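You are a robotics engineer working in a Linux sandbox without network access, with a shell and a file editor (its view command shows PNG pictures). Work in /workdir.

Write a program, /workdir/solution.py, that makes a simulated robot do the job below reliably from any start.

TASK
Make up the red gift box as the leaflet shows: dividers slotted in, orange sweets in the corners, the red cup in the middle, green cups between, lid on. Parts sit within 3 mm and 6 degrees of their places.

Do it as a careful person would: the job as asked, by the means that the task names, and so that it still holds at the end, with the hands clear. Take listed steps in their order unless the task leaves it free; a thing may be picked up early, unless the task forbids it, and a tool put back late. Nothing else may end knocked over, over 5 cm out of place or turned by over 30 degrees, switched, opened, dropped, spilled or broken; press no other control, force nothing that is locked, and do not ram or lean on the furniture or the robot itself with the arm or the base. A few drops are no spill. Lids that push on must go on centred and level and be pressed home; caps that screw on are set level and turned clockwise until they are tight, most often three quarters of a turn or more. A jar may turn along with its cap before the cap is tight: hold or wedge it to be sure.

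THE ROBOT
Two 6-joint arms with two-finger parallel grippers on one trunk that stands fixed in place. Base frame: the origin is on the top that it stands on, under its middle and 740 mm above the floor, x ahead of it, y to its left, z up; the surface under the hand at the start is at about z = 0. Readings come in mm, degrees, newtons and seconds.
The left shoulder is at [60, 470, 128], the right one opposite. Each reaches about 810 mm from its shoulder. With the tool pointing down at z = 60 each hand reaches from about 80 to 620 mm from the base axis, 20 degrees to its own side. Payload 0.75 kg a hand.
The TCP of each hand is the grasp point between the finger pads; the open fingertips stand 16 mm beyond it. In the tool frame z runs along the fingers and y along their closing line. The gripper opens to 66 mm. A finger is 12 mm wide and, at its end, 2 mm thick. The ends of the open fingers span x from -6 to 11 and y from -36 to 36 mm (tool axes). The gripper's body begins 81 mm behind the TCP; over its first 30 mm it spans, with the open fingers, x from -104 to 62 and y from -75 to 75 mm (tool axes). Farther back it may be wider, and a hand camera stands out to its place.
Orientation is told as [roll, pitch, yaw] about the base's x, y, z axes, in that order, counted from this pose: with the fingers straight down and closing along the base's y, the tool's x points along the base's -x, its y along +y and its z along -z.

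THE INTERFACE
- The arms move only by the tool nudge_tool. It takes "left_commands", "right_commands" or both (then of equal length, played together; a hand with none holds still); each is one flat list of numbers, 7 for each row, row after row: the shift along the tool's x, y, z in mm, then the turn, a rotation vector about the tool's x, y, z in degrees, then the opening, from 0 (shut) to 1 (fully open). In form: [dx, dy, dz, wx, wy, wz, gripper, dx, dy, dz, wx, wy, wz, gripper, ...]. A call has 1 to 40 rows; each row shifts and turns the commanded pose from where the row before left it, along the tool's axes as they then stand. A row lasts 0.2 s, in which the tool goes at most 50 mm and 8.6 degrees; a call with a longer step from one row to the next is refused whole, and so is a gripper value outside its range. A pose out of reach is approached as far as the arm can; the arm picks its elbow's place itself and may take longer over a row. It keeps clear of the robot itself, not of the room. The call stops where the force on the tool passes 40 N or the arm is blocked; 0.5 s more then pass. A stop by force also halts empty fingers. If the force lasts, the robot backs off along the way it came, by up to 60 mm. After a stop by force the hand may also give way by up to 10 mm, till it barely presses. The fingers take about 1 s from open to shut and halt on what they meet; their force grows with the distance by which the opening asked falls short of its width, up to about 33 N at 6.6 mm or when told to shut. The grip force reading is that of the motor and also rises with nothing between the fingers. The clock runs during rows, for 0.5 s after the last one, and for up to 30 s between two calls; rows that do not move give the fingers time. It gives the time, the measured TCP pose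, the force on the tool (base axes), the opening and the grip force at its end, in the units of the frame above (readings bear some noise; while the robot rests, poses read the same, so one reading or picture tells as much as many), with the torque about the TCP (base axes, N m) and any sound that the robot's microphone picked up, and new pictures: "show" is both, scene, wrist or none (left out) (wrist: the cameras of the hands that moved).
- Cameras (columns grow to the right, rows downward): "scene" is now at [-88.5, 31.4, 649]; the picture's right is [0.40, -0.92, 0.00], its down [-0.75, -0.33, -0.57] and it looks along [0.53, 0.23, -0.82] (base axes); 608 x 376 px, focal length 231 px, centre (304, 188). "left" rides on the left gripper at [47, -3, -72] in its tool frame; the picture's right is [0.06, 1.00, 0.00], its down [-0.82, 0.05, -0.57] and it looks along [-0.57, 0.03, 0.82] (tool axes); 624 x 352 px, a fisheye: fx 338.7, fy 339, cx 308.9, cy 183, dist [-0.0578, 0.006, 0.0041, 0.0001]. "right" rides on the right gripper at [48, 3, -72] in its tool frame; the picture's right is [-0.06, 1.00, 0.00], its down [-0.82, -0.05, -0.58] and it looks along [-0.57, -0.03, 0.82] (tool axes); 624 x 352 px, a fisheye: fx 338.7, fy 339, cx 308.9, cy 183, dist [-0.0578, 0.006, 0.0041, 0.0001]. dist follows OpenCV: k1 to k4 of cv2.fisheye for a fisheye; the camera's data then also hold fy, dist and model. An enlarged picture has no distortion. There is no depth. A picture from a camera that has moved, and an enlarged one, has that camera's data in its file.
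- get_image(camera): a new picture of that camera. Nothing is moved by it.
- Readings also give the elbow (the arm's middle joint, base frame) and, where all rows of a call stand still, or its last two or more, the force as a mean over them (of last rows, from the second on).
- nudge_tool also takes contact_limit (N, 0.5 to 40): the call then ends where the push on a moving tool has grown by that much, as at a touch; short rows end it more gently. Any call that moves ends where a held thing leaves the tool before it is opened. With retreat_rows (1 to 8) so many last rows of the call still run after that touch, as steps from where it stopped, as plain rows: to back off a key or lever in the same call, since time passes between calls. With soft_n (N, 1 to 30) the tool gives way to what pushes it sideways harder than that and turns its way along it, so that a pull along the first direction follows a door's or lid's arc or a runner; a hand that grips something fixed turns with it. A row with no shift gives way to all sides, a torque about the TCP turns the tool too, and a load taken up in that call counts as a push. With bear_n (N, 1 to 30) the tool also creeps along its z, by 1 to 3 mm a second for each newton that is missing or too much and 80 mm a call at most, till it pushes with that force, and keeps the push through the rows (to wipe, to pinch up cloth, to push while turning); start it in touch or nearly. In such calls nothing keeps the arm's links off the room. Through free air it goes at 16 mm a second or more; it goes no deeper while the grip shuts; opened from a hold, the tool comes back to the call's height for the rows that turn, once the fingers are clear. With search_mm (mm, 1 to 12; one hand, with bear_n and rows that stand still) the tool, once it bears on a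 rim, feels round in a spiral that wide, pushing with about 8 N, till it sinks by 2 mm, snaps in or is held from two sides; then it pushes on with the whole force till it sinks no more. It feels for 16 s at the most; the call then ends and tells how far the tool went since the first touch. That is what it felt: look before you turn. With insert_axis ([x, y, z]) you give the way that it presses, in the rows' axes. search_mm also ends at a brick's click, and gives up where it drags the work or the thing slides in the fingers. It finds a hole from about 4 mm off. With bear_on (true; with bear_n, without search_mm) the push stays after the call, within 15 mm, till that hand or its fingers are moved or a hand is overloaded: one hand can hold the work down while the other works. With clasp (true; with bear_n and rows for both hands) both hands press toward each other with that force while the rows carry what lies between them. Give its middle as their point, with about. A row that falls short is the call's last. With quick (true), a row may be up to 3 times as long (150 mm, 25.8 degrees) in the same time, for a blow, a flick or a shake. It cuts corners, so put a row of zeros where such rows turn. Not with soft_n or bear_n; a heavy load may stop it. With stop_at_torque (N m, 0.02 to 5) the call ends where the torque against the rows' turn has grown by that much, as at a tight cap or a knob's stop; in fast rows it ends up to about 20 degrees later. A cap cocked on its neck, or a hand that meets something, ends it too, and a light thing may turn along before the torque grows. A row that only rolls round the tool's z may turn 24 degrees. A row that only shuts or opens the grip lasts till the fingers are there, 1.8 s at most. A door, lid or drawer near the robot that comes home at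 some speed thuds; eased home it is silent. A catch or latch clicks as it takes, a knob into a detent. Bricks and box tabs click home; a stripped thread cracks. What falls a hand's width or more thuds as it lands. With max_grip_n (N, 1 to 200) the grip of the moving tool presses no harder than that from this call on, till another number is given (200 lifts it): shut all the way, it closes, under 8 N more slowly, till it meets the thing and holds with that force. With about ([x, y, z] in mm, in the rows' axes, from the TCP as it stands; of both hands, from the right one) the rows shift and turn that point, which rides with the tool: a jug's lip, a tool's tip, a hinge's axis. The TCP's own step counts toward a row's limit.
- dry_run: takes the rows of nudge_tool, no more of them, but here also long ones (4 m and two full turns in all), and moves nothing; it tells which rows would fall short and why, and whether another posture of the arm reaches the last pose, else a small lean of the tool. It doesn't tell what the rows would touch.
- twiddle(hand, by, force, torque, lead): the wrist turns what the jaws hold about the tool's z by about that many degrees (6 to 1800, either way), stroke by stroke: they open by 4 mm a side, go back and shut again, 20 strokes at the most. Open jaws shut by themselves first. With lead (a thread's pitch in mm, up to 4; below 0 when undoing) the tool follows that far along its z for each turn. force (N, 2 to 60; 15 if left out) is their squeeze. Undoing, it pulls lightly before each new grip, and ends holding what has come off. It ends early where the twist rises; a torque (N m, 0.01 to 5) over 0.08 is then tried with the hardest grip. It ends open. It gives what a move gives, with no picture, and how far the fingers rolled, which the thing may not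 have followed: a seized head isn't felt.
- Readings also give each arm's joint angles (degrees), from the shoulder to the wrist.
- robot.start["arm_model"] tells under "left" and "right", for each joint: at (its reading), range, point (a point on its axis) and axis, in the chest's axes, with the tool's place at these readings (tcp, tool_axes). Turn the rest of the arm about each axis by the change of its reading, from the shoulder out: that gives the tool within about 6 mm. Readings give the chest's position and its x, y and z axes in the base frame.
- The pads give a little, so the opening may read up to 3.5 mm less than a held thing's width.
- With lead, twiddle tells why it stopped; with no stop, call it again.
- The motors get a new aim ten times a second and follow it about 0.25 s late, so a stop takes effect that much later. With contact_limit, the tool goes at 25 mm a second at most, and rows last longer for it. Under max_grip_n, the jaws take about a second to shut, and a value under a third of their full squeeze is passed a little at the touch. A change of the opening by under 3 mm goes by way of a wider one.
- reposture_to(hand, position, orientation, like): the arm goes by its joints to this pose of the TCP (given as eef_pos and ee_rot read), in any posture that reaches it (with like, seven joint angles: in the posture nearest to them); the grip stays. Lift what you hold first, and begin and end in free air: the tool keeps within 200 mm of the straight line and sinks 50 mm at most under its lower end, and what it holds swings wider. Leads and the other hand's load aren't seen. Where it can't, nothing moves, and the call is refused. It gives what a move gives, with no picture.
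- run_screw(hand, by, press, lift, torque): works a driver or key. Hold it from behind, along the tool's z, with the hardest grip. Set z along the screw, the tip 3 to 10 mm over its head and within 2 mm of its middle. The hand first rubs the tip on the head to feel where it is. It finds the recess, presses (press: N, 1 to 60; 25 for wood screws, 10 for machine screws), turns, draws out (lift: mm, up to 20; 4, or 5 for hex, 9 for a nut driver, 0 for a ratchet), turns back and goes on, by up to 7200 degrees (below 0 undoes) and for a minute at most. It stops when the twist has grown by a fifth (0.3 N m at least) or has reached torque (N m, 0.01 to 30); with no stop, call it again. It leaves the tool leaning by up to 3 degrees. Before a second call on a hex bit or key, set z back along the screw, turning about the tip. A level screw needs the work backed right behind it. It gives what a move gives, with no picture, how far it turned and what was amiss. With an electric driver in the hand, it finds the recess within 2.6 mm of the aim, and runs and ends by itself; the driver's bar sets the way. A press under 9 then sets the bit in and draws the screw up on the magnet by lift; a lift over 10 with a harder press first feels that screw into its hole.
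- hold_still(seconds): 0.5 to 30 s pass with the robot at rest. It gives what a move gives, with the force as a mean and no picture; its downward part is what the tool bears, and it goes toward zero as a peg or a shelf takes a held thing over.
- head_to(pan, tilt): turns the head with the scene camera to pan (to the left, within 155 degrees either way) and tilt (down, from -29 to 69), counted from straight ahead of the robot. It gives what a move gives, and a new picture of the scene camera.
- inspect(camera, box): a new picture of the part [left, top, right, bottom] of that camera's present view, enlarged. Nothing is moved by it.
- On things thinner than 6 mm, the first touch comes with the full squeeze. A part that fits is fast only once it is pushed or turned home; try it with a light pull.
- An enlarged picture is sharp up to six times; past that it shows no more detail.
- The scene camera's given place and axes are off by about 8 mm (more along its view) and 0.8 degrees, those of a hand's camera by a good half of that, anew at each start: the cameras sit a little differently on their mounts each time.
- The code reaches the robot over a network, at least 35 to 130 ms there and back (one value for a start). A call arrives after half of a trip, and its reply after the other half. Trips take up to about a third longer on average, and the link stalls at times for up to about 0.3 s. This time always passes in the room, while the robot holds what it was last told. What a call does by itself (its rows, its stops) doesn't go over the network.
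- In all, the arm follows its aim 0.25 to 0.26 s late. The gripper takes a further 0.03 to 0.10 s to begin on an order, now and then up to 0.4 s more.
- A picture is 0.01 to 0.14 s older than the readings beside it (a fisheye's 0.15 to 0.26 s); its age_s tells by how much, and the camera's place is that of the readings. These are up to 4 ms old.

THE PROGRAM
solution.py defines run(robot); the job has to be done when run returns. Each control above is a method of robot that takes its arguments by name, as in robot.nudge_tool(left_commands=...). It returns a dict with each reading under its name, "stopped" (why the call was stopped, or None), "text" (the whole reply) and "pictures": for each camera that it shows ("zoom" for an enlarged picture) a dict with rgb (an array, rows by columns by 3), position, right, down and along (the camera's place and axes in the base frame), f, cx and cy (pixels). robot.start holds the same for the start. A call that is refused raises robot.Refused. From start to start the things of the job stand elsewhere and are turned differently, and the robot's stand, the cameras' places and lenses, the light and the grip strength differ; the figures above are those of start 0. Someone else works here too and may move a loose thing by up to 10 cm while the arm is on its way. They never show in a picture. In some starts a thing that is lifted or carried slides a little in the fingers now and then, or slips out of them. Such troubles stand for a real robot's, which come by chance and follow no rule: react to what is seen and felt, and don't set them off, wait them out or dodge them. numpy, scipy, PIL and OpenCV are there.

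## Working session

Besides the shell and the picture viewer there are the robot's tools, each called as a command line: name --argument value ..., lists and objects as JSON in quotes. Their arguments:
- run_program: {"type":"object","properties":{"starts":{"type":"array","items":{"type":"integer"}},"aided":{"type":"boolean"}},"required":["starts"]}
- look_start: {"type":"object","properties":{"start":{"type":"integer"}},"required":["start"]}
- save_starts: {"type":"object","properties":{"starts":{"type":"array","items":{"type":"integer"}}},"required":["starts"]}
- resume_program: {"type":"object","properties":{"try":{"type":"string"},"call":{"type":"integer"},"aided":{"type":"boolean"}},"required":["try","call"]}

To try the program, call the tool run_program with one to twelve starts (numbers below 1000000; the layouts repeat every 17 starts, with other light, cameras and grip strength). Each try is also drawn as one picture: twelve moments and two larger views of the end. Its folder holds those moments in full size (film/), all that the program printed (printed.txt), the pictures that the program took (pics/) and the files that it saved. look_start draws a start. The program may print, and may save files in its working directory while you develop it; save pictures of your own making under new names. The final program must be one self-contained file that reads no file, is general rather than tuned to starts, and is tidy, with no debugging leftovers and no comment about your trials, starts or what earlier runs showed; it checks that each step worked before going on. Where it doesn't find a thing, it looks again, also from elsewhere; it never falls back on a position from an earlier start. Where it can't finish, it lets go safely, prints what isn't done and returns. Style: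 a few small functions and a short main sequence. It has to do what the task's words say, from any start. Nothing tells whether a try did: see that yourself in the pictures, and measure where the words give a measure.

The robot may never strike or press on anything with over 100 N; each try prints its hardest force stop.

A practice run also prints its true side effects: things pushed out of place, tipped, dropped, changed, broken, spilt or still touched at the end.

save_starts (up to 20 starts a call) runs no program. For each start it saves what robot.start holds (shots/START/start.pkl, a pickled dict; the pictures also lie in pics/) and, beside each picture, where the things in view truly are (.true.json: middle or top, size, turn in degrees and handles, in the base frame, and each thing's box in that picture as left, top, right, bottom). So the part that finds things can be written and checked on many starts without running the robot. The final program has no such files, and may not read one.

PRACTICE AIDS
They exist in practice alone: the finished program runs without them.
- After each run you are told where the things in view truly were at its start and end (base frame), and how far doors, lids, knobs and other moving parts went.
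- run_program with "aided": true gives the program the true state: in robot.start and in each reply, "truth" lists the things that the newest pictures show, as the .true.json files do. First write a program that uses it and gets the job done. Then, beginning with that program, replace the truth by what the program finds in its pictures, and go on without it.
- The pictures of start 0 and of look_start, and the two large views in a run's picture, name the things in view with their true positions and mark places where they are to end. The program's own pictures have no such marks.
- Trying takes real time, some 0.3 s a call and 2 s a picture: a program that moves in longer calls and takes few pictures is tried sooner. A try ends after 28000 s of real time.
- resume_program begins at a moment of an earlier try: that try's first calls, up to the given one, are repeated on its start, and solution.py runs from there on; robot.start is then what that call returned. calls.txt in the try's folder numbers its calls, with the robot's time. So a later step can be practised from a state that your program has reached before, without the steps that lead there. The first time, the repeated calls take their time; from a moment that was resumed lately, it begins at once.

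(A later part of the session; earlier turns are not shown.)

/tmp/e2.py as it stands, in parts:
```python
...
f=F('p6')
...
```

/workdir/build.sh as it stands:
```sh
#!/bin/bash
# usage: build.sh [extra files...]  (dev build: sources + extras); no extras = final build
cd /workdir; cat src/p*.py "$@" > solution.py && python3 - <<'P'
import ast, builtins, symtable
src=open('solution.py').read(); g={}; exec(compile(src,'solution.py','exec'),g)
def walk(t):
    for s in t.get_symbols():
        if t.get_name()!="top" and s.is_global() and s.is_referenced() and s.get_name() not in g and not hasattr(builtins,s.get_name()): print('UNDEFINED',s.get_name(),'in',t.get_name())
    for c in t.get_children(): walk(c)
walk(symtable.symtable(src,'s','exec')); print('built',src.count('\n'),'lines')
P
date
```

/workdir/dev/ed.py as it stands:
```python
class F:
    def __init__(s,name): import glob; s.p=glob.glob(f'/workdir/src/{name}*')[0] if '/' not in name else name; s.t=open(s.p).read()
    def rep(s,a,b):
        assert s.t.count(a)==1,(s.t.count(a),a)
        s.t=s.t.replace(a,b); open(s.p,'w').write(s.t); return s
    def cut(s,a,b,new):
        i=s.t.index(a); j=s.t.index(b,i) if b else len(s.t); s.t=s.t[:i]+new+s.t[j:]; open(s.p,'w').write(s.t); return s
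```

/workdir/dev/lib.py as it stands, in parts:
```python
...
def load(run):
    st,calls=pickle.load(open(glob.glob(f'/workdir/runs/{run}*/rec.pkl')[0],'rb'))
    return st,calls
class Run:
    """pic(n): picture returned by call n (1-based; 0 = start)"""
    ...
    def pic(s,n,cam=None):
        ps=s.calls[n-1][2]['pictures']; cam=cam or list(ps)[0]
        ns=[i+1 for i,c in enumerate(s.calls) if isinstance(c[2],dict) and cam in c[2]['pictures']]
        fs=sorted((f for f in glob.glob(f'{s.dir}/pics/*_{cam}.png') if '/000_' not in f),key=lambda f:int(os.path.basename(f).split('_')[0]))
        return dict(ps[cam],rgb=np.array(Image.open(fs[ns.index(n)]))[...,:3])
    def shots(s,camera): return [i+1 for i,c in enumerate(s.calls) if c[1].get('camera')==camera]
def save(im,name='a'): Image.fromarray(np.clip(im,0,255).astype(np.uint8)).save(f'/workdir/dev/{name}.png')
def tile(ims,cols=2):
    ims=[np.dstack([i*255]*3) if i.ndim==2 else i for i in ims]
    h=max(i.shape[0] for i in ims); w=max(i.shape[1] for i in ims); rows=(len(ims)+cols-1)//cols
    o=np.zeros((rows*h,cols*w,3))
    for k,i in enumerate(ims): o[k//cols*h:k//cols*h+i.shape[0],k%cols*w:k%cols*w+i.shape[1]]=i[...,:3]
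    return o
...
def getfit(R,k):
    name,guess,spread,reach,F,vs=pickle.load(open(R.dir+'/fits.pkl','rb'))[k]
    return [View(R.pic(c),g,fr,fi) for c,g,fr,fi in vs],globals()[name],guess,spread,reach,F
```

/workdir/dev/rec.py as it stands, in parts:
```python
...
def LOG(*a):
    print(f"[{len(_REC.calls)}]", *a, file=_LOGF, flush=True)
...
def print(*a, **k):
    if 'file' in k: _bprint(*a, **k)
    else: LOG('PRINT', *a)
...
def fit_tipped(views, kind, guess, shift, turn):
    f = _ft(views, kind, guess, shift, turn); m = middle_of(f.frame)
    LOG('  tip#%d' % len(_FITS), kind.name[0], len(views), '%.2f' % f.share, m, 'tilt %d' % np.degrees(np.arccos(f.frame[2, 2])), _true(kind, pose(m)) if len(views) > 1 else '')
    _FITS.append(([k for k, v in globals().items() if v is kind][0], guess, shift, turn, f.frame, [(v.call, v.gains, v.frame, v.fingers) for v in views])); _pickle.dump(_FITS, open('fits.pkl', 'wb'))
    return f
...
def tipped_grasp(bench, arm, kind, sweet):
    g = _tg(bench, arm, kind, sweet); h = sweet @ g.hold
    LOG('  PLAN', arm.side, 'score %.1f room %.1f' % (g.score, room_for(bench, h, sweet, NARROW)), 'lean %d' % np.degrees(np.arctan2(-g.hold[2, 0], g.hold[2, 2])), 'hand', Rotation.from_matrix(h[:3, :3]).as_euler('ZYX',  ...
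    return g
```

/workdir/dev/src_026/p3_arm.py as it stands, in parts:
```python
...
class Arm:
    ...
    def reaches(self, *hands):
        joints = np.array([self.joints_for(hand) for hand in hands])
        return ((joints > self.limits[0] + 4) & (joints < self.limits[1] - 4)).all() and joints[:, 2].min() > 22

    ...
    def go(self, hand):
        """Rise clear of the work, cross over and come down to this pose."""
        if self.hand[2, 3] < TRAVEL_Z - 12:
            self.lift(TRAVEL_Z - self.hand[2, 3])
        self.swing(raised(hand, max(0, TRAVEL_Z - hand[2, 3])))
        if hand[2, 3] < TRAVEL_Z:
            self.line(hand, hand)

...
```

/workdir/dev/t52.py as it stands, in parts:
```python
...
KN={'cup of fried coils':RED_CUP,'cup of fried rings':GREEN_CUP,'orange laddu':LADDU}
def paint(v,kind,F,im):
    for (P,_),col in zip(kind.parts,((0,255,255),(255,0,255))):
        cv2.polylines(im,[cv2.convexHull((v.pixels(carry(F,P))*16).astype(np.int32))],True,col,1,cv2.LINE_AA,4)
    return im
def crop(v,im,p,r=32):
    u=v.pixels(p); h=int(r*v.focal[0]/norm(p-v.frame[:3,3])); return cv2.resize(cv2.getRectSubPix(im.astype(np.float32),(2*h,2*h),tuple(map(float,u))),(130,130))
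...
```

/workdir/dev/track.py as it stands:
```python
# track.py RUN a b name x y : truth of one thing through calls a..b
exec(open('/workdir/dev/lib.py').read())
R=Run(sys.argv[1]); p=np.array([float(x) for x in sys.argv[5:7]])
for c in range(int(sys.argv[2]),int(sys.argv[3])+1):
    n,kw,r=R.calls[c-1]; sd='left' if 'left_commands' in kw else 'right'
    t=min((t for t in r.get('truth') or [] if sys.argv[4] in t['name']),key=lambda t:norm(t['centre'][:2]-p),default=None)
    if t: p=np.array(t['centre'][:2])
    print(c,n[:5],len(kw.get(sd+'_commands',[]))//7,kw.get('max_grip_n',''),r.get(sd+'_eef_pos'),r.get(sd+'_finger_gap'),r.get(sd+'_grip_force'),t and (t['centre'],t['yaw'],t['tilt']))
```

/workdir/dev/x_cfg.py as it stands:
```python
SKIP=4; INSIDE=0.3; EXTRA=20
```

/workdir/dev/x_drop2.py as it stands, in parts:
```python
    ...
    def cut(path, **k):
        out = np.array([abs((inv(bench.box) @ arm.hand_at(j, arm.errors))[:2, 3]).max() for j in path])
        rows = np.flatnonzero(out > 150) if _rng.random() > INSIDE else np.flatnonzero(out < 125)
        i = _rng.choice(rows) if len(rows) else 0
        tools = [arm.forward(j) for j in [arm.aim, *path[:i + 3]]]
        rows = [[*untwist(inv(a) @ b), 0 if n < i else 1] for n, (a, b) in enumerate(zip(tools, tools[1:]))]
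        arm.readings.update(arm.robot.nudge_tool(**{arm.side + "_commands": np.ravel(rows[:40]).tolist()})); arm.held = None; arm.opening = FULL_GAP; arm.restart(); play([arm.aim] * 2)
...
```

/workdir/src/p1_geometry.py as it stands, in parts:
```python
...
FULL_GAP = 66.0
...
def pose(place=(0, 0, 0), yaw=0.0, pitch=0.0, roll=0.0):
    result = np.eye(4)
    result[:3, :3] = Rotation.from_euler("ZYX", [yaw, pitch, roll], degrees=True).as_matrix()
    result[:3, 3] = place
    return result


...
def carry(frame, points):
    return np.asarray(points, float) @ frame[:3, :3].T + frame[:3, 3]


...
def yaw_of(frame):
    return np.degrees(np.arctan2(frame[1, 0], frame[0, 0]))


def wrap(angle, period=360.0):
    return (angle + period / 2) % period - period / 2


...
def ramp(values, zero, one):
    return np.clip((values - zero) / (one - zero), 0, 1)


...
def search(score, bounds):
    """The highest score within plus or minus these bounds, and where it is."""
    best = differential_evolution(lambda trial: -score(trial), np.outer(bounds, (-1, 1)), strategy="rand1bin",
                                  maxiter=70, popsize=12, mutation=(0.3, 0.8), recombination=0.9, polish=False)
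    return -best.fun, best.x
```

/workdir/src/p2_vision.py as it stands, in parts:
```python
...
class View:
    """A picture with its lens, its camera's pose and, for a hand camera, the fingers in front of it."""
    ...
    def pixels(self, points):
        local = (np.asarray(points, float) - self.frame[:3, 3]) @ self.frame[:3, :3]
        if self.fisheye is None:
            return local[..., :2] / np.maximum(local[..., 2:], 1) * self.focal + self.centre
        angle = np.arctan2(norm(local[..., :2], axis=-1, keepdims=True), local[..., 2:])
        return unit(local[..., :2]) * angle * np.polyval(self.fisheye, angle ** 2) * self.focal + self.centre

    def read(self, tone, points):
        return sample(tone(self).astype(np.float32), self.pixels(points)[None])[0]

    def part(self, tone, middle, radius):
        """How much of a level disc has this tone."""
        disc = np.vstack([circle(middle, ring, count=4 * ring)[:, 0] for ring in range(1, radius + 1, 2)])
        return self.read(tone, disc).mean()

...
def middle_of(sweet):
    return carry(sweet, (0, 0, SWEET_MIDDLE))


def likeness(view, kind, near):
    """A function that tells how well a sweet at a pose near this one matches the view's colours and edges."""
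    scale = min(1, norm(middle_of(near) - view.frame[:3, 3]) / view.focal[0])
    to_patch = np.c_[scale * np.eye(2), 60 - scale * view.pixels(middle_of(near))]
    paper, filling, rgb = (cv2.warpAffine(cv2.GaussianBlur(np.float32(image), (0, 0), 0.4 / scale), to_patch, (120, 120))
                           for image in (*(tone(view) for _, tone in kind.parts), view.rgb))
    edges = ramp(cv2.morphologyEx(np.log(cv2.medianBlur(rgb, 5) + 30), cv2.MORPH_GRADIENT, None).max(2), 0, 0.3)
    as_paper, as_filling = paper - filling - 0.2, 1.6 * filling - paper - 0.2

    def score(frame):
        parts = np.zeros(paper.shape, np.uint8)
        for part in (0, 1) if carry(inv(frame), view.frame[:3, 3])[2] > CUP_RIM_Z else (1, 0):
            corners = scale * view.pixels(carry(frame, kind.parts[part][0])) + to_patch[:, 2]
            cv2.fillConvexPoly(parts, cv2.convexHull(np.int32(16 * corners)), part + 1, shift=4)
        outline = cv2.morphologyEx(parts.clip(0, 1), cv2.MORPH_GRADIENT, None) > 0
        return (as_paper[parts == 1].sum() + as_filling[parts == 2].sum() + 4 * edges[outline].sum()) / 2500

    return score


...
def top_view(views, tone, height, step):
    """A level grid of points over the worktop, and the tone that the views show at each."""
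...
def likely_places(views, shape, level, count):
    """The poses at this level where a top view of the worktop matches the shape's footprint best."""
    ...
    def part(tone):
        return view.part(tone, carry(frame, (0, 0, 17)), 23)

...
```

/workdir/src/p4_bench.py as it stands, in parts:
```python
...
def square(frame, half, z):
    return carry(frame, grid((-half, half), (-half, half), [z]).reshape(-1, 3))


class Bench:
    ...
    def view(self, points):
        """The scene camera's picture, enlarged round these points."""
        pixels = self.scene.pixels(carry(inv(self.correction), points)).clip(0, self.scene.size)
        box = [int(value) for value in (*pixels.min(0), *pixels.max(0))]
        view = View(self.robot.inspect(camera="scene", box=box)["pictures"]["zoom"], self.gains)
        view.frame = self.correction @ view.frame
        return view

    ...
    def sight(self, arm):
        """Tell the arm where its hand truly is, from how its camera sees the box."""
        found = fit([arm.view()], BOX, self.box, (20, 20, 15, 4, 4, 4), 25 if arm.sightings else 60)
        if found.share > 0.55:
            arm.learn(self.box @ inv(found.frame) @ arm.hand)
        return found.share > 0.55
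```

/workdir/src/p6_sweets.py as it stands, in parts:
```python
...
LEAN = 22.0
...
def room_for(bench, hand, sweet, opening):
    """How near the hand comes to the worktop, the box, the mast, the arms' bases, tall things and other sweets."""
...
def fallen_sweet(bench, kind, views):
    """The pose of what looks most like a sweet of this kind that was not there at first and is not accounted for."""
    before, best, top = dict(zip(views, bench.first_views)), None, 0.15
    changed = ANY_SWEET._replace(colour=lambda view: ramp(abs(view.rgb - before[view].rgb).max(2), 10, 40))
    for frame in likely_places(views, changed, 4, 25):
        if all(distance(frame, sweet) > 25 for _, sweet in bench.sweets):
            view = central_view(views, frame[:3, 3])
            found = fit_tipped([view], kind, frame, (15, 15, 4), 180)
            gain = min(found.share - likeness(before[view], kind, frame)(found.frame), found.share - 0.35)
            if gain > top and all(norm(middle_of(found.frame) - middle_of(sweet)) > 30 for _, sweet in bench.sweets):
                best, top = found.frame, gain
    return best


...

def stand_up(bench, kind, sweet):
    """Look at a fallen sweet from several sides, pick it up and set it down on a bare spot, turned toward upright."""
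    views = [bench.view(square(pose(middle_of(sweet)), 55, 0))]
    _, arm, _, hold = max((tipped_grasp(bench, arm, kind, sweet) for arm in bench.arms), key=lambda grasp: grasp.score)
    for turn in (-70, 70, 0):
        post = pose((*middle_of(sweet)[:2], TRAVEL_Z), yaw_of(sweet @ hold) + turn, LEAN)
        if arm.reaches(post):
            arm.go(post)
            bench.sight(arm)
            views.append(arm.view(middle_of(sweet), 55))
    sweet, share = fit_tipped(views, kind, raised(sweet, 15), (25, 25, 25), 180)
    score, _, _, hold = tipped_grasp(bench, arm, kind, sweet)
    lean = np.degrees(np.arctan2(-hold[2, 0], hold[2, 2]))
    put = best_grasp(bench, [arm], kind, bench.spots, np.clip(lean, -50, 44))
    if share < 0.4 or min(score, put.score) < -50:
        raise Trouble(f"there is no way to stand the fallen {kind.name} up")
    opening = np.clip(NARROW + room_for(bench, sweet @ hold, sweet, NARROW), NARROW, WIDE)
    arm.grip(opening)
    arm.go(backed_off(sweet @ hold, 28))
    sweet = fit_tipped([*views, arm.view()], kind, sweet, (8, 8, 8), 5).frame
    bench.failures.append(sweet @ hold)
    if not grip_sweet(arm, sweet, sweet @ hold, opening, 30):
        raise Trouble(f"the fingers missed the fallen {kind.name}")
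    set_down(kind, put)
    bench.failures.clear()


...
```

```bash
cd /workdir && grep -E "STEP|PRINT|tip#|PLAN|grip|Error|line [0-9]|real" runs/028_start148/log.txt | cut -c1-190 | tail -62
```

```text
[174] PRINT green cup: the fingers missed the fallen green cup
[192]   tip#153 g 1 -0.02 [148.6 -119.4 21.1] tilt 67 
[192]   tip#154 g 1 0.07 [328.9 -299.7 19.7] tilt 123 
[192]   tip#155 g 1 0.06 [388.1 -223.9 23.1] tilt 126 
[192]   tip#156 g 1 0.77 [381.6 27.6 25.8] tilt 13 
[192]   tip#157 g 1 0.65 [376.9 31.4 25.9] tilt 17 
[192]   tip#158 g 1 0.21 [419.5 -204.5 21.9] tilt 130 
[192]   tip#159 g 1 0.12 [378.8 -284.4 25.0] tilt 96 
[192]   tip#160 g 1 0.03 [368.7 -191.1 25.3] tilt 88 
[192]   tip#161 g 1 0.33 [73.0 -34.6 25.9] tilt 53 
[192]   tip#162 g 1 0.64 [403.2 34.6 18.6] tilt 73 
[192]   tip#163 g 1 0.06 [322.3 -292.9 24.5] tilt 121 
[192]   tip#164 g 1 0.10 [174.4 -129.5 24.9] tilt 117 
[192]   tip#165 g 1 -0.04 [99.2 -112.7 18.5] tilt 109 
[192]   tip#166 g 1 -0.02 [134.5 -82.2 18.1] tilt 104 
[192]   tip#167 g 1 0.44 [89.4 -26.9 25.8] tilt 44 
[192]   tip#168 g 1 -0.04 [150.6 -150.8 20.8] tilt 117 
[192]   tip#169 g 1 0.43 [91.2 -53.2 23.0] tilt 46 
[192]   tip#170 g 1 0.38 [294.2 33.0 18.7] tilt 51 
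[192]   tip#171 g 1 0.35 [298.1 4.6 19.1] tilt 71 
[192]   tip#172 g 1 0.27 [244.7 -49.3 24.1] tilt 83 
[192]   tip#173 g 1 0.41 [293.2 11.5 22.5] tilt 55 
[192]   tip#174 g 1 0.28 [238.8 30.4 24.8] tilt 75 
[193]   PLAN left score 2.2 room 2.2 lean -15 hand [-40.3 -25.9 7.6] mid in hand [-2.3 0.6 -2.6] in box [64.3 2.3 25.8]
[193]   PLAN right score 1.9 room 3.4 lean 7 hand [142.9 18.1 -12.2] mid in hand [1.1 0.5 -4.4] in box [64.3 2.3 25.8]
[193]   tip#175 g 1 0.78 [364.7 27.5 46.9] tilt 7 
[193]   PLAN left score 14.0 room 14.1 lean 8 hand [-154.7 16.1 1.2] mid in hand [1.3 0.2 -2.9] in box [47.5 3.2 46.9]
[197]   tip#176 g 2 0.54 [364.8 28.0 46.7] tilt 9 true 383 17 22 y151 t0
[202]     grip left 0.0
[205] PRINT green cup: the fingers missed the fallen green cup
[223]   tip#191 g 1 -0.03 [148.0 -120.3 20.7] tilt 70 
[223]   tip#192 g 1 0.08 [346.4 -297.1 22.1] tilt 121 
[223]   tip#193 g 1 0.06 [388.3 -226.9 22.4] tilt 124 
[223]   tip#194 g 1 0.77 [382.2 27.3 25.6] tilt 13 
[223]   tip#195 g 1 0.66 [376.9 31.6 25.9] tilt 17 
[223]   tip#196 g 1 0.21 [422.3 -212.3 18.6] tilt 130 
[223]   tip#197 g 1 0.11 [378.8 -284.8 25.6] tilt 141 
[223]   tip#198 g 1 0.02 [368.9 -191.1 25.4] tilt 126 
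[223]   tip#199 g 1 0.33 [72.5 -36.6 25.2] tilt 56 
[223]   tip#200 g 1 0.63 [403.3 34.3 18.0] tilt 72 
[223]   tip#201 g 1 0.06 [320.5 -292.6 25.5] tilt 121 
[223]   tip#202 g 1 0.11 [175.7 -131.1 20.9] tilt 117 
[223]   tip#203 g 1 -0.04 [99.3 -117.6 18.7] tilt 94 
[223]   tip#204 g 1 -0.02 [134.4 -81.1 19.3] tilt 106 
[223]   tip#205 g 1 0.44 [89.3 -26.9 25.8] tilt 44 
[223]   tip#206 g 1 -0.04 [149.8 -153.0 20.4] tilt 115 
[223]   tip#207 g 1 0.42 [94.6 -53.1 23.6] tilt 49 
[223]   tip#208 g 1 0.38 [293.7 33.3 19.9] tilt 54 
[223]   tip#209 g 1 0.35 [297.8 4.9 19.4] tilt 67 
[223]   tip#210 g 1 0.28 [246.6 -53.0 25.5] tilt 73 
[223]   tip#211 g 1 0.41 [291.6 10.9 25.5] tilt 58 
[223]   tip#212 g 1 0.28 [238.2 30.6 24.3] tilt 75 
[224]   PLAN left score 2.3 room 2.7 lean -13 hand [-38.4 -23.8 8.4] mid in hand [-2.0 1.2 -2.7] in box [64.9 2.0 25.6]
[224]   PLAN right score 1.6 room 2.7 lean -13 hand [-38.3 -23.5 8.5] mid in hand [-2.0 1.3 -2.6] in box [64.9 2.0 25.6]
[224]   tip#213 g 1 0.78 [365.9 27.4 45.4] tilt 7 
[224]   PLAN left score 13.4 room 14.1 lean -6 hand [-15.0 -13.9 0.5] mid in hand [-1.0 0.4 -4.0] in box [48.6 3.1 45.4]
[228]   tip#214 g 2 0.67 [371.8 28.2 38.1] tilt 5 true 383 17 22 y151 t0
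[233]     grip left 0.0
[236] PRINT green cup: the fingers missed the fallen green cup
[236] STEP hands
[241] PRINT Not done: green cup, green cup, green cup, green cup, orange sweet, orange sweet, orange sweet, orange sweet, lid
[241] real 409 cpu 98
```

```bash
cd /workdir && python3 - <<'E'
exec(open('/workdir/dev/ed.py').read())
F('p6').cut('def stand_up','    sweet, share = fit_tipped(views, kind, raised','''def views_round(bench, arm, sweet, yaw):
    """Close pictures of a sweet: the scene camera's, then this hand's from both sides and from this direction."""
    views = [bench.view(square(pose(middle_of(sweet)), 55, 0))]
    for turn in (-90, 90, 0):
        for lean in (LEAN, 0, -LEAN):
            post = pose(middle_of(sweet), yaw + turn, lean) @ pose((-35, 0, 95))
            if arm.reaches(post) and room_for(bench, post, sweet, FULL_GAP) > 12:
                arm.go(post)
                bench.sight(arm)
                views.append(arm.view(middle_of(sweet), 55))
                break
    return views


def stand_up(bench, kind, sweet):
    """Pick a fallen sweet up and set it down on a bare spot, turned toward upright as far as the hand can lean."""
    _, arm, _, hold = max((tipped_grasp(bench, arm, kind, sweet) for arm in bench.arms), key=lambda grasp: grasp.score)
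    views = views_round(bench, arm, sweet, yaw_of(sweet @ hold))
''').rep("likely_places(views, changed, 4, 25)","likely_places(views, changed, 4, 8 + 2 * len(bench.placed))")
F('/workdir/dev/rec.py').rep("    LOG('  tip#%d'","    if len(views) > 1 or f.share > 0.5: LOG('  tip#%d'")
E
./build.sh dev/rec.py dev/x_drop2.py dev/x_cfg.py
```

```text
built 1517 lines
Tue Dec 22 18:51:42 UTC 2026
```

resume_program --try "026_start148" --call 270 --aided true

```text
start 148: the program ran to its end; ended at 1517 s after 745 calls; force stops 0; side effects: none; picture: runs/029_start148/film.png
truly, at the start (base frame, mm): 
truly, at the end (base frame, mm): red gift box middle [315.0, -3.0, 26.0], turned 96.0 degrees; gold divider middle [344.0, 0.0, 20.0], turned -84.0 degrees; gold divider middle [286.0, -7.0, 20.0], turned -84.0 degrees; gold divider middle [312.0, 26.0, 20.0], turned 6.0 degrees; gold divider middle [318.0, -33.0, 20.0], turned 6.0 degrees; orange laddu middle [367.0, 63.0, 25.0], turned 10.0 degrees; orange laddu middle [378.0, -55.0, 25.0], turned -139.0 degrees; orange laddu middle [251.0, 51.0, 25.0], turned -129.0 degrees; orange laddu middle [260.0, -72.0, 25.0], turned -72.0 degrees; cup of fried rings middle [310.0, 56.0, 22.0], turned 145.0 degrees; cup of fried rings middle [256.0, -9.0, 22.0], turned 18.0 degrees; cup of fried rings middle [321.0, -62.0, 22.0], turned 175.0 degrees; cup of fried rings middle [373.0, 4.0, 22.0], turned -171.0 degrees; cup of fried coils middle [315.0, -4.0, 22.0], turned -116.0 degrees; window lid middle [485.0, 236.0, 17.0], turned -94.0 degrees; brass barrel middle [335.0, -465.0, 57.0], turned -90.0 degrees
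```

```bash
cd /workdir && cat > dev/resc.py <<'E'
# short account of the rescues in runs
import sys,glob,re
for run in sorted(glob.glob('/workdir/runs/%s*'%sys.argv[1])):
    print('==',run[-12:]); L=open(run+'/log.txt').read().split('\n'); line=''; on=False
    for i,l in enumerate(L):
        if 'STEP' in l and 'divider' not in l and 'finding' not in l: line+=' |'+l.split('STEP ')[1][0]
        elif 'PRINT' in l: line+=' D' if 'DROPPED' in l else ' <%s %s>'%(l.split(']')[0][1:],l.split(': ',1)[-1][:48])
        elif 'tip#' in l and 'true' in l and 'PLAN' in L[i+1]:
            m=re.search(r'#(\d+) . (\d) (\S+) .*tilt (\d+) true (\S+ \S+ \S+) \S+ t(\d+)',l); p=re.search(r'PLAN (.)\S* score \S+ room (\S+) lean (\S+) hand \[\S+ (\S+) (\S+)\].*in box (.*)',L[i+1])
            line+='\n   [%s #%s v%s %s tilt %s/%s box%s %s room %s lean %s pr %.0f %.0f'%(l.split(']')[0][1:],m[1],m[2],m[3],m[4],m[6],re.sub(r'\.\d','',p[6]),p[1],p[2],p[3],float(p[4]),float(p[5])); on=True
        elif ' grip ' in l and on: line+=' grip %s]'%l.split()[-1]; on=False
        elif ' real ' in l: line+='\n'+l
    print(line)
E
python3 dev/resc.py 029; tail -25 runs/029_start148/log.txt | cut -c1-170
```

```text
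== 029_start148
 |r D |g <99 the green cup does not stand where it was seen> D |g D |g D |g D |o D
   [359 #227 v4 0.91 tilt 88/78 box[-37 -117 19] r room 12.6 lean -109 pr -19 7 grip 39.7]
   [394 #252 v4 0.82 tilt 128/121 box[-241 118 16] l room 14.0 lean 129 pr 1 -0 grip 40.4] |o D |o D |o <537 the orange sweet does not stand where it was see> D
   [579 #341 v4 0.93 tilt 116/120 box[-49 -68 41] r room 4.3 lean -131 pr -2 -33 grip 32.0] <598 stopped in row 4 (right hand): the held thing le>
   [622 #369 v4 0.86 tilt 124/120 box[-59 -68 33] r room -6.4 lean 93 pr -23 31 grip 32.5] <640 stopped in row 4 (right hand): the held thing le>
   [664 #399 v4 0.85 tilt 162/0 box[35 -308 63] r room 14.3 lean 86 pr -76 -37 grip 0.2] <677 the fingers missed the fallen orange sweet>
   [697 #429 v4 0.84 tilt 165/0 box[35 -309 62] r room 14.4 lean -107 pr 58 13 grip 0.2] <709 the fingers missed the fallen orange sweet>
   [729 #459 v4 0.75 tilt 166/0 box[25 -305 64] r room 14.4 lean 113 pr -80 -1 grip 0.0] <741 the fingers missed the fallen orange sweet> |h <745 orange sweet, lid>
[745] real 992 cpu 185
[719]   sweets
[719]   tip#441 o 1 0.59 [378.9 -220.5 23.0] tilt 146 
[719]   tip#442 o 1 0.65 [326.0 -295.4 25.7] tilt 139 
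[719]   tip#443 o 1 0.59 [287.2 -134.9 25.4] tilt 145 
[719]   tip#444 o 1 0.52 [212.3 -144.1 24.9] tilt 151 
[719]   tip#445 o 1 0.68 [376.7 -131.9 21.8] tilt 138 
[719]   tip#447 o 1 0.51 [371.5 95.2 18.7] tilt 70 
[719]   tip#450 o 1 0.55 [395.1 -227.9 18.2] tilt 126 
[719]   tip#451 o 1 0.56 [387.2 -165.2 18.6] tilt 132 
[719]   tip#453 o 1 0.65 [351.7 -293.0 25.1] tilt 142 
[719]   PLAN left score -309.3 room 16.2 lean -142 hand [-37.5 1.1 2.8] mid in hand [-1.2 0.7 7.5] in box [3.4 -303.4 25.1]
[719]   PLAN right score 2.1 room 14.1 lean 122 hand [159.6 -20.7 5.2] mid in hand [1.7 0.0 7.1] in box [3.4 -303.4 25.1]
[722]   fit#456 box 0.00 [0.0 0.0 0.0 0.0 0.0 -0.0] at [314.9 8.2 -0.0] true 315 -3 26 y96 t0
[725]   fit#457 box 0.00 [0.0 0.0 0.0 0.0 0.0 -0.0] at [314.9 8.2 -0.0] true 315 -3 26 y96 t0
[728]   fit#458 box 0.00 [0.0 0.0 0.0 0.0 0.0 -0.0] at [314.9 8.2 -0.0] true 315 -3 26 y96 t0
[729]   tip#459 o 4 0.75 [374.2 -293.1 64.9] tilt 166 true 378 -55 25 y-139 t0
[729]   PLAN right score 7.2 room 14.4 lean 113 hand [-69.0 -80.5 -1.1] mid in hand [1.8 0.0 6.7] in box [25.8 -305.9 64.9]
[733]   tip#460 o 5 0.45 [382.1 -292.4 66.0] tilt 160 true 378 -55 25 y-139 t0
[735]     settle 1 [-1.7 0.2 -3.5] at [384.8 -298.4 83.7]
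[737]     settle 2 [-0.2 1.2 -1.1] at [384.2 -298.6 63.7]
[738]     grip right 0.0
[741] PRINT orange sweet: the fingers missed the fallen orange sweet
[741] STEP hands
[745] PRINT Not done: orange sweet, lid
[745] real 992 cpu 185
```

```bash
cd /workdir && awk -F'[][]' '$2>=579 && $2<=600' runs/029_start148/log.txt | cut -c1-170; awk -F'[][]' '$2>=626 && $2<=656' runs/029_start148/log.txt | grep -v "tip#.* o 1" | cut -c1-170
cat > dev/showt.py <<'E'
# showt.py RUN cols tipfit#...
exec(open('/workdir/dev/t52.py').read().split("if __name__")[0])
R=Run(sys.argv[1]); ims=[]
for k in sys.argv[3:]:
    if k[0]=='c': ims.append(cv2.resize(R.pic(int(k[1:]))['rgb'],(220,220),interpolation=cv2.INTER_AREA)); continue
    vs,sh,g,sp,re,F=getfit(R,int(k))
    for v in vs:
        p=middle_of(F); u=v.pixels(p); h=int(45*v.focal[0]/norm(p-v.frame[:3,3]))
        ims.append(cv2.resize(cv2.getRectSubPix(paint(v,sh,F,v.rgb.copy()),(2*h,2*h),tuple(map(float,u))),(220,220),interpolation=cv2.INTER_AREA))
save(tile(ims,int(sys.argv[2])))
E
python3 dev/showt.py 029_start148 5 228 253 342 370
```

```text
[579]   tip#341 o 4 0.93 [271.7 -48.3 41.9] tilt 116 true 271 -60 24 y-80 t120
[579]   PLAN right score -10.2 room 4.3 lean -131 hand [10.3 -1.5 -32.8] mid in hand [-1.5 4.2 1.3] in box [-49.0 -68.1 41.9]
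[583]   tip#342 o 5 0.75 [270.9 -47.9 34.0] tilt 118 true 271 -60 24 y-80 t120
[586]     settle 2 [-0.0 0.1 -1.3] at [271.5 -41.0 51.8]
[595]     settle 9 [0.6 1.2 3.5] at [273.0 -51.9 35.1]
[596]     grip right 32.0
[598] PRINT orange sweet: stopped in row 4 (right hand): the held thing left the tool; the commanded pose is now the measured one
[626]   tip#370 o 5 0.75 [264.0 -58.8 26.6] tilt 128 true 265 -71 24 y-75 t120
[628]     settle 1 [0.3 0.3 0.1] at [265.1 -51.7 39.2]
[637]     settle 9 [0.4 1.1 14.0] at [262.1 -60.3 21.4]
[638]     grip right 32.5
[640] PRINT orange sweet: stopped in row 4 (right hand): the held thing left the tool; the commanded pose is now the measured one
[654]   sweets
[654]   PLAN left score -307.9 room 15.7 lean 135 hand [140.8 -1.6 0.8] mid in hand [1.4 -1.0 7.4] in box [10.6 -304.7 23.6]
[654]   PLAN right score 2.3 room 14.1 lean 133 hand [144.9 -3.4 4.1] mid in hand [1.4 0.0 7.4] in box [10.6 -304.7 23.6]
```

View /workdir/dev/a.png

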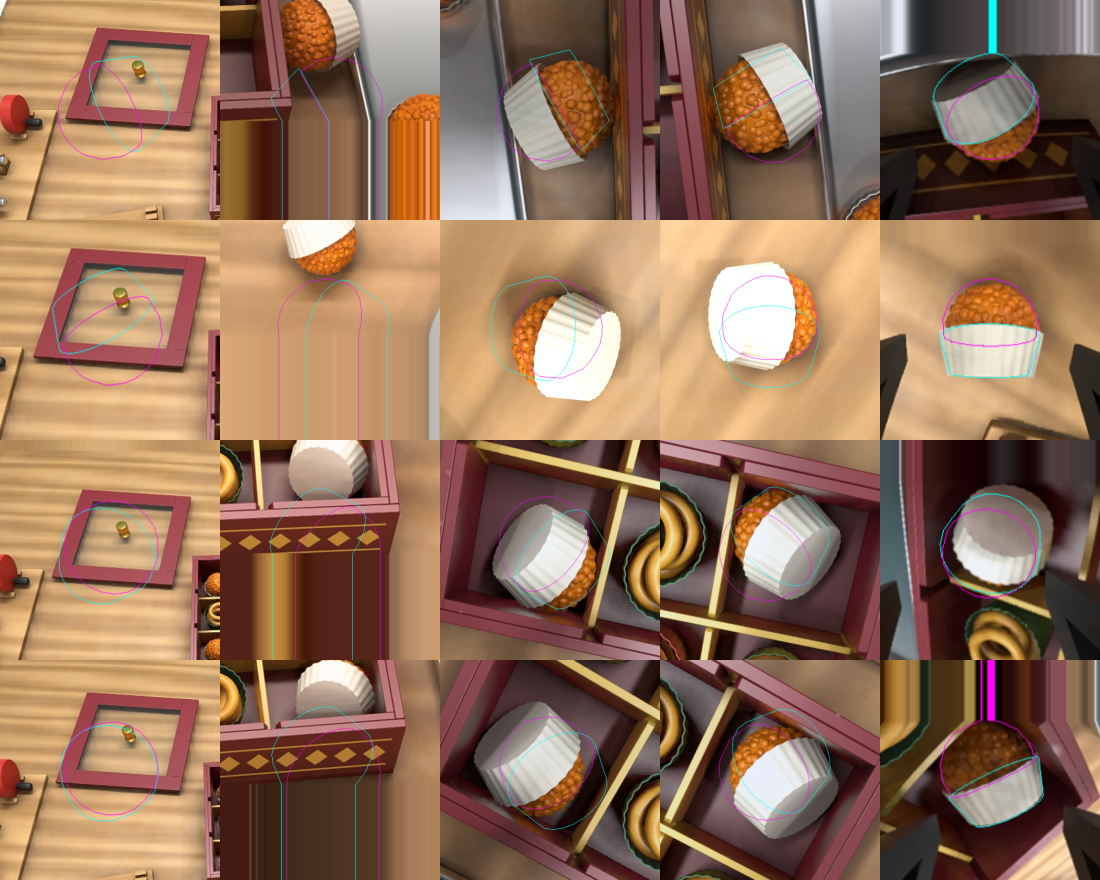

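```bash
cd /workdir && sed -i 's/fs\[ns.index(n)\]/fs[ns.index(n)+len(fs)-len(ns)]/' dev/lib.py && python3 - <<'E'
exec(open('/workdir/dev/ed.py').read())
F('p2').rep('''    as_paper, as_filling = paper - filling - 0.2, 1.6 * filling - paper - 0.2
''','''    as_paper = paper * (0.4 + 0.6 * ramp(paper.mean(), 0.35, 0.15)) - filling - 0.35
    as_filling = 1.6 * filling - paper - 0.35
''').rep("return (as_paper[parts == 1].sum() + as_filling[parts == 2].sum() + 4 * edges[outline].sum()) / 2500",
"colours = as_paper[parts == 1].sum() + as_filling[parts == 2].sum()\n        return colours / 2000 + 0.4 * edges[outline].sum() / (outline.sum() + 1)")
E
cat > dev/t57.py <<'E'
# refit the multi-view poses of rescues and compare with the truth
exec(open('/workdir/dev/t52.py').read().split("if __name__")[0])
ims=[]
for run in sorted(sum((glob.glob('/workdir/runs/%s*'%a) for a in sys.argv[1:]),[])):
    R=Run(os.path.basename(run)); fs=pickle.load(open(R.dir+'/fits.pkl','rb'))
    for k,f in enumerate(fs):
        if f[3]==180 and len(f[5])>1:
            vs,sh,g,sp,_,F=getfit(R,k); c=f[5][-1][0]
            box=[x[4] for x in fs[:k] if x[0]=='BOX' and x[5][0][3] is None][-1]
            T=[t for n in range(f[5][0][0]-5,c+1) for t in R.calls[n-1][2].get('truth') or []]; tb=[t for t in T if t['name']=='red gift box'][-1]
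            M=box@inv(pose((*tb['centre'][:2],0),yaw_of(box)+wrap(tb['yaw']-yaw_of(box),90)))
            r=fit_tipped(vs,sh,g,sp,180); m=middle_of(r.frame)
            t=min((t for t in T if t['name'] in KN),key=lambda t:norm(carry(M,t['centre'])-m))
            print(run[-12:],k,sh.name[0],'%.2f'%r.share,m-carry(M,t['centre']),'tilt %d vs %d'%(np.degrees(np.arccos(r.frame[2,2])),t['tilt']),np.round([100*likeness(v,sh,g)(r.frame) for v in vs]))
            ims+=([crop(v,paint(v,sh,r.frame,v.rgb.copy()),m,38) for v in vs]+[np.zeros((130,130,3))]*3)[:4]
save(tile(ims,12))
E
python3 dev/t57.py 029
```

```text
029_start148 227 o 0.67 [ 2.3 -3.2 -0.7] tilt 89 vs 78 [67. 69. 71. 64.]
029_start148 252 o 0.73 [ 3.  -3.9 -2. ] tilt 131 vs 121 [67. 78. 56. 81.]
029_start148 341 o 0.74 [-0.5  0.7  1.9] tilt 126 vs 120 [65. 78. 78. 72.]
029_start148 369 o 0.70 [ 0.  -0.   0.8] tilt 126 vs 120 [54. 73. 77. 68.]
029_start148 399 o 0.12 [   5.7 -255.    -6.9] tilt 161 vs 0 [ 4. 11. 12. 13.]
029_start148 429 o 0.12 [  58.7 -247.6   -2.4] tilt 160 vs 0 [ 4. 12. 12. 13.]
029_start148 459 o 0.12 [  51.  -248.6   -6.4] tilt 159 vs 0 [ 7. 14. 12. 12.]
```

View /workdir/dev/a.png

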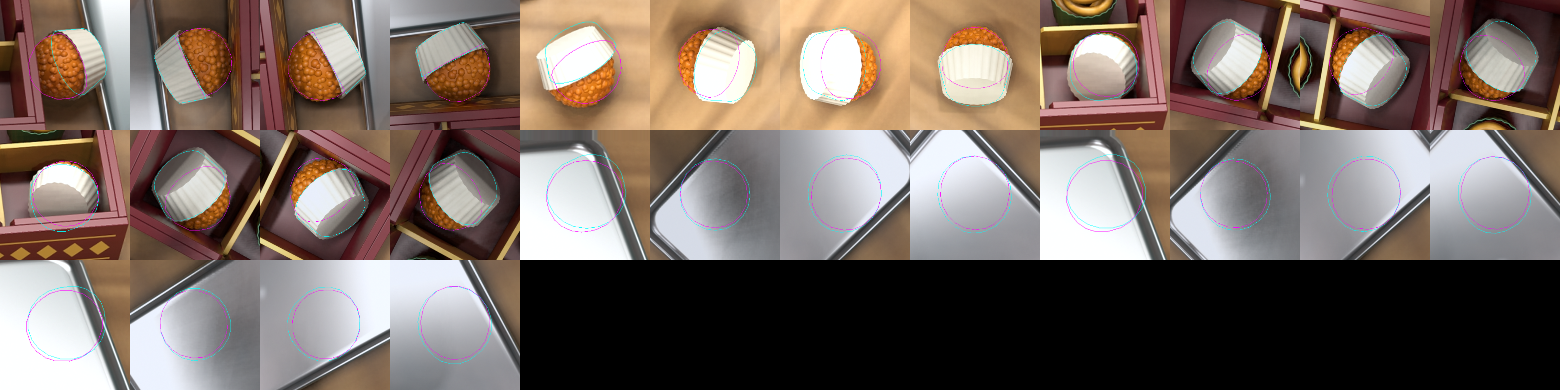

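```bash
cd /workdir && cat > dev/t58.py <<'E'
exec(open('/workdir/dev/t52.py').read().split("if __name")[0])
R=Run('029_start148'); fs=pickle.load(open(R.dir+'/fits.pkl','rb'))
k=[i for i,f in enumerate(fs) if f[0]=='BOX' and 640<f[5][0][0]<654][0]; (v,),_,_,_,_,box=getfit(R,k)
print(v.part(fried,carry(box,(-59,-59,34)),9))
c,g,fr,_=fs[k][5][0]; corr=fr@inv(View(R.pic(c)).frame)
def sv(e):
    vs=[View(R.pic(n),g) for n in range(e-3,e+1)]
    for x in vs: x.frame=corr@x.frame
    return vs
e0=int([l for l in open(R.dir+'/log.txt') if 'sweets' in l][0][1:].split(']')[0])
views,first=sv(654),sv(e0); before=dict(zip(views,first))
tone=lambda view: ramp(abs(view.rgb - before[view].rgb).max(2), 10, 40)
print([t for t in R.calls[653][2]['truth'] if 'laddu' in t['name']][-1:])
save(tile([v.rgb,cv2.resize(top_view(views,tone,21,2)[1][::-1,::-1],None,fx=1,fy=1)],2))
E
python3 dev/t58.py; python3 dev/track.py 029_start148 636 745 "orange laddu" 260 -72 2>&1 | awk 'NR%6==1' | head
```

```text
0.0021875
[{'name': 'orange laddu', 'centre': [260.0, -72.0, 25.0], 'size': [42.0, 41.0, 38.0], 'yaw': -72.0, 'tilt': 112, 'foot_top_z': [-9.0, 59.0]}]
636 nudge 4  [268.7, -62.7, 48.6] 38.8 0.1 ([264.0, -76.0, 24.0], -75.0, 120)
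642 nudge 7  [277.8, -63.2, 98.9] 13.1 0.1 ([260.0, -72.0, 25.0], -72.0, 112)
648 get_i 0  None None None ([260.0, -72.0, 25.0], -72.0, 112)
654 inspe 0  None None None ([260.0, -72.0, 25.0], -72.0, 112)
660 get_i 0  None None None ([260.0, -72.0, 25.0], -72.0, 112)
666 nudge 33  [378.2, -294.2, 113.8] 55.7 0.2 ([260.0, -72.0, 25.0], -72.0, 112)
672 nudge 4  [381.5, -296.1, 58.3] 55.7 0.1 ([260.0, -72.0, 25.0], -72.0, 112)
678 nudge 26  [261.9, -241.2, 210.7] 66.2 0.1 ([260.0, -72.0, 25.0], -72.0, 112)
684 inspe 0  None None None ([260.0, -72.0, 25.0], -72.0, 112)
690 get_i 0  None None None ([260.0, -72.0, 25.0], -72.0, 112)
```

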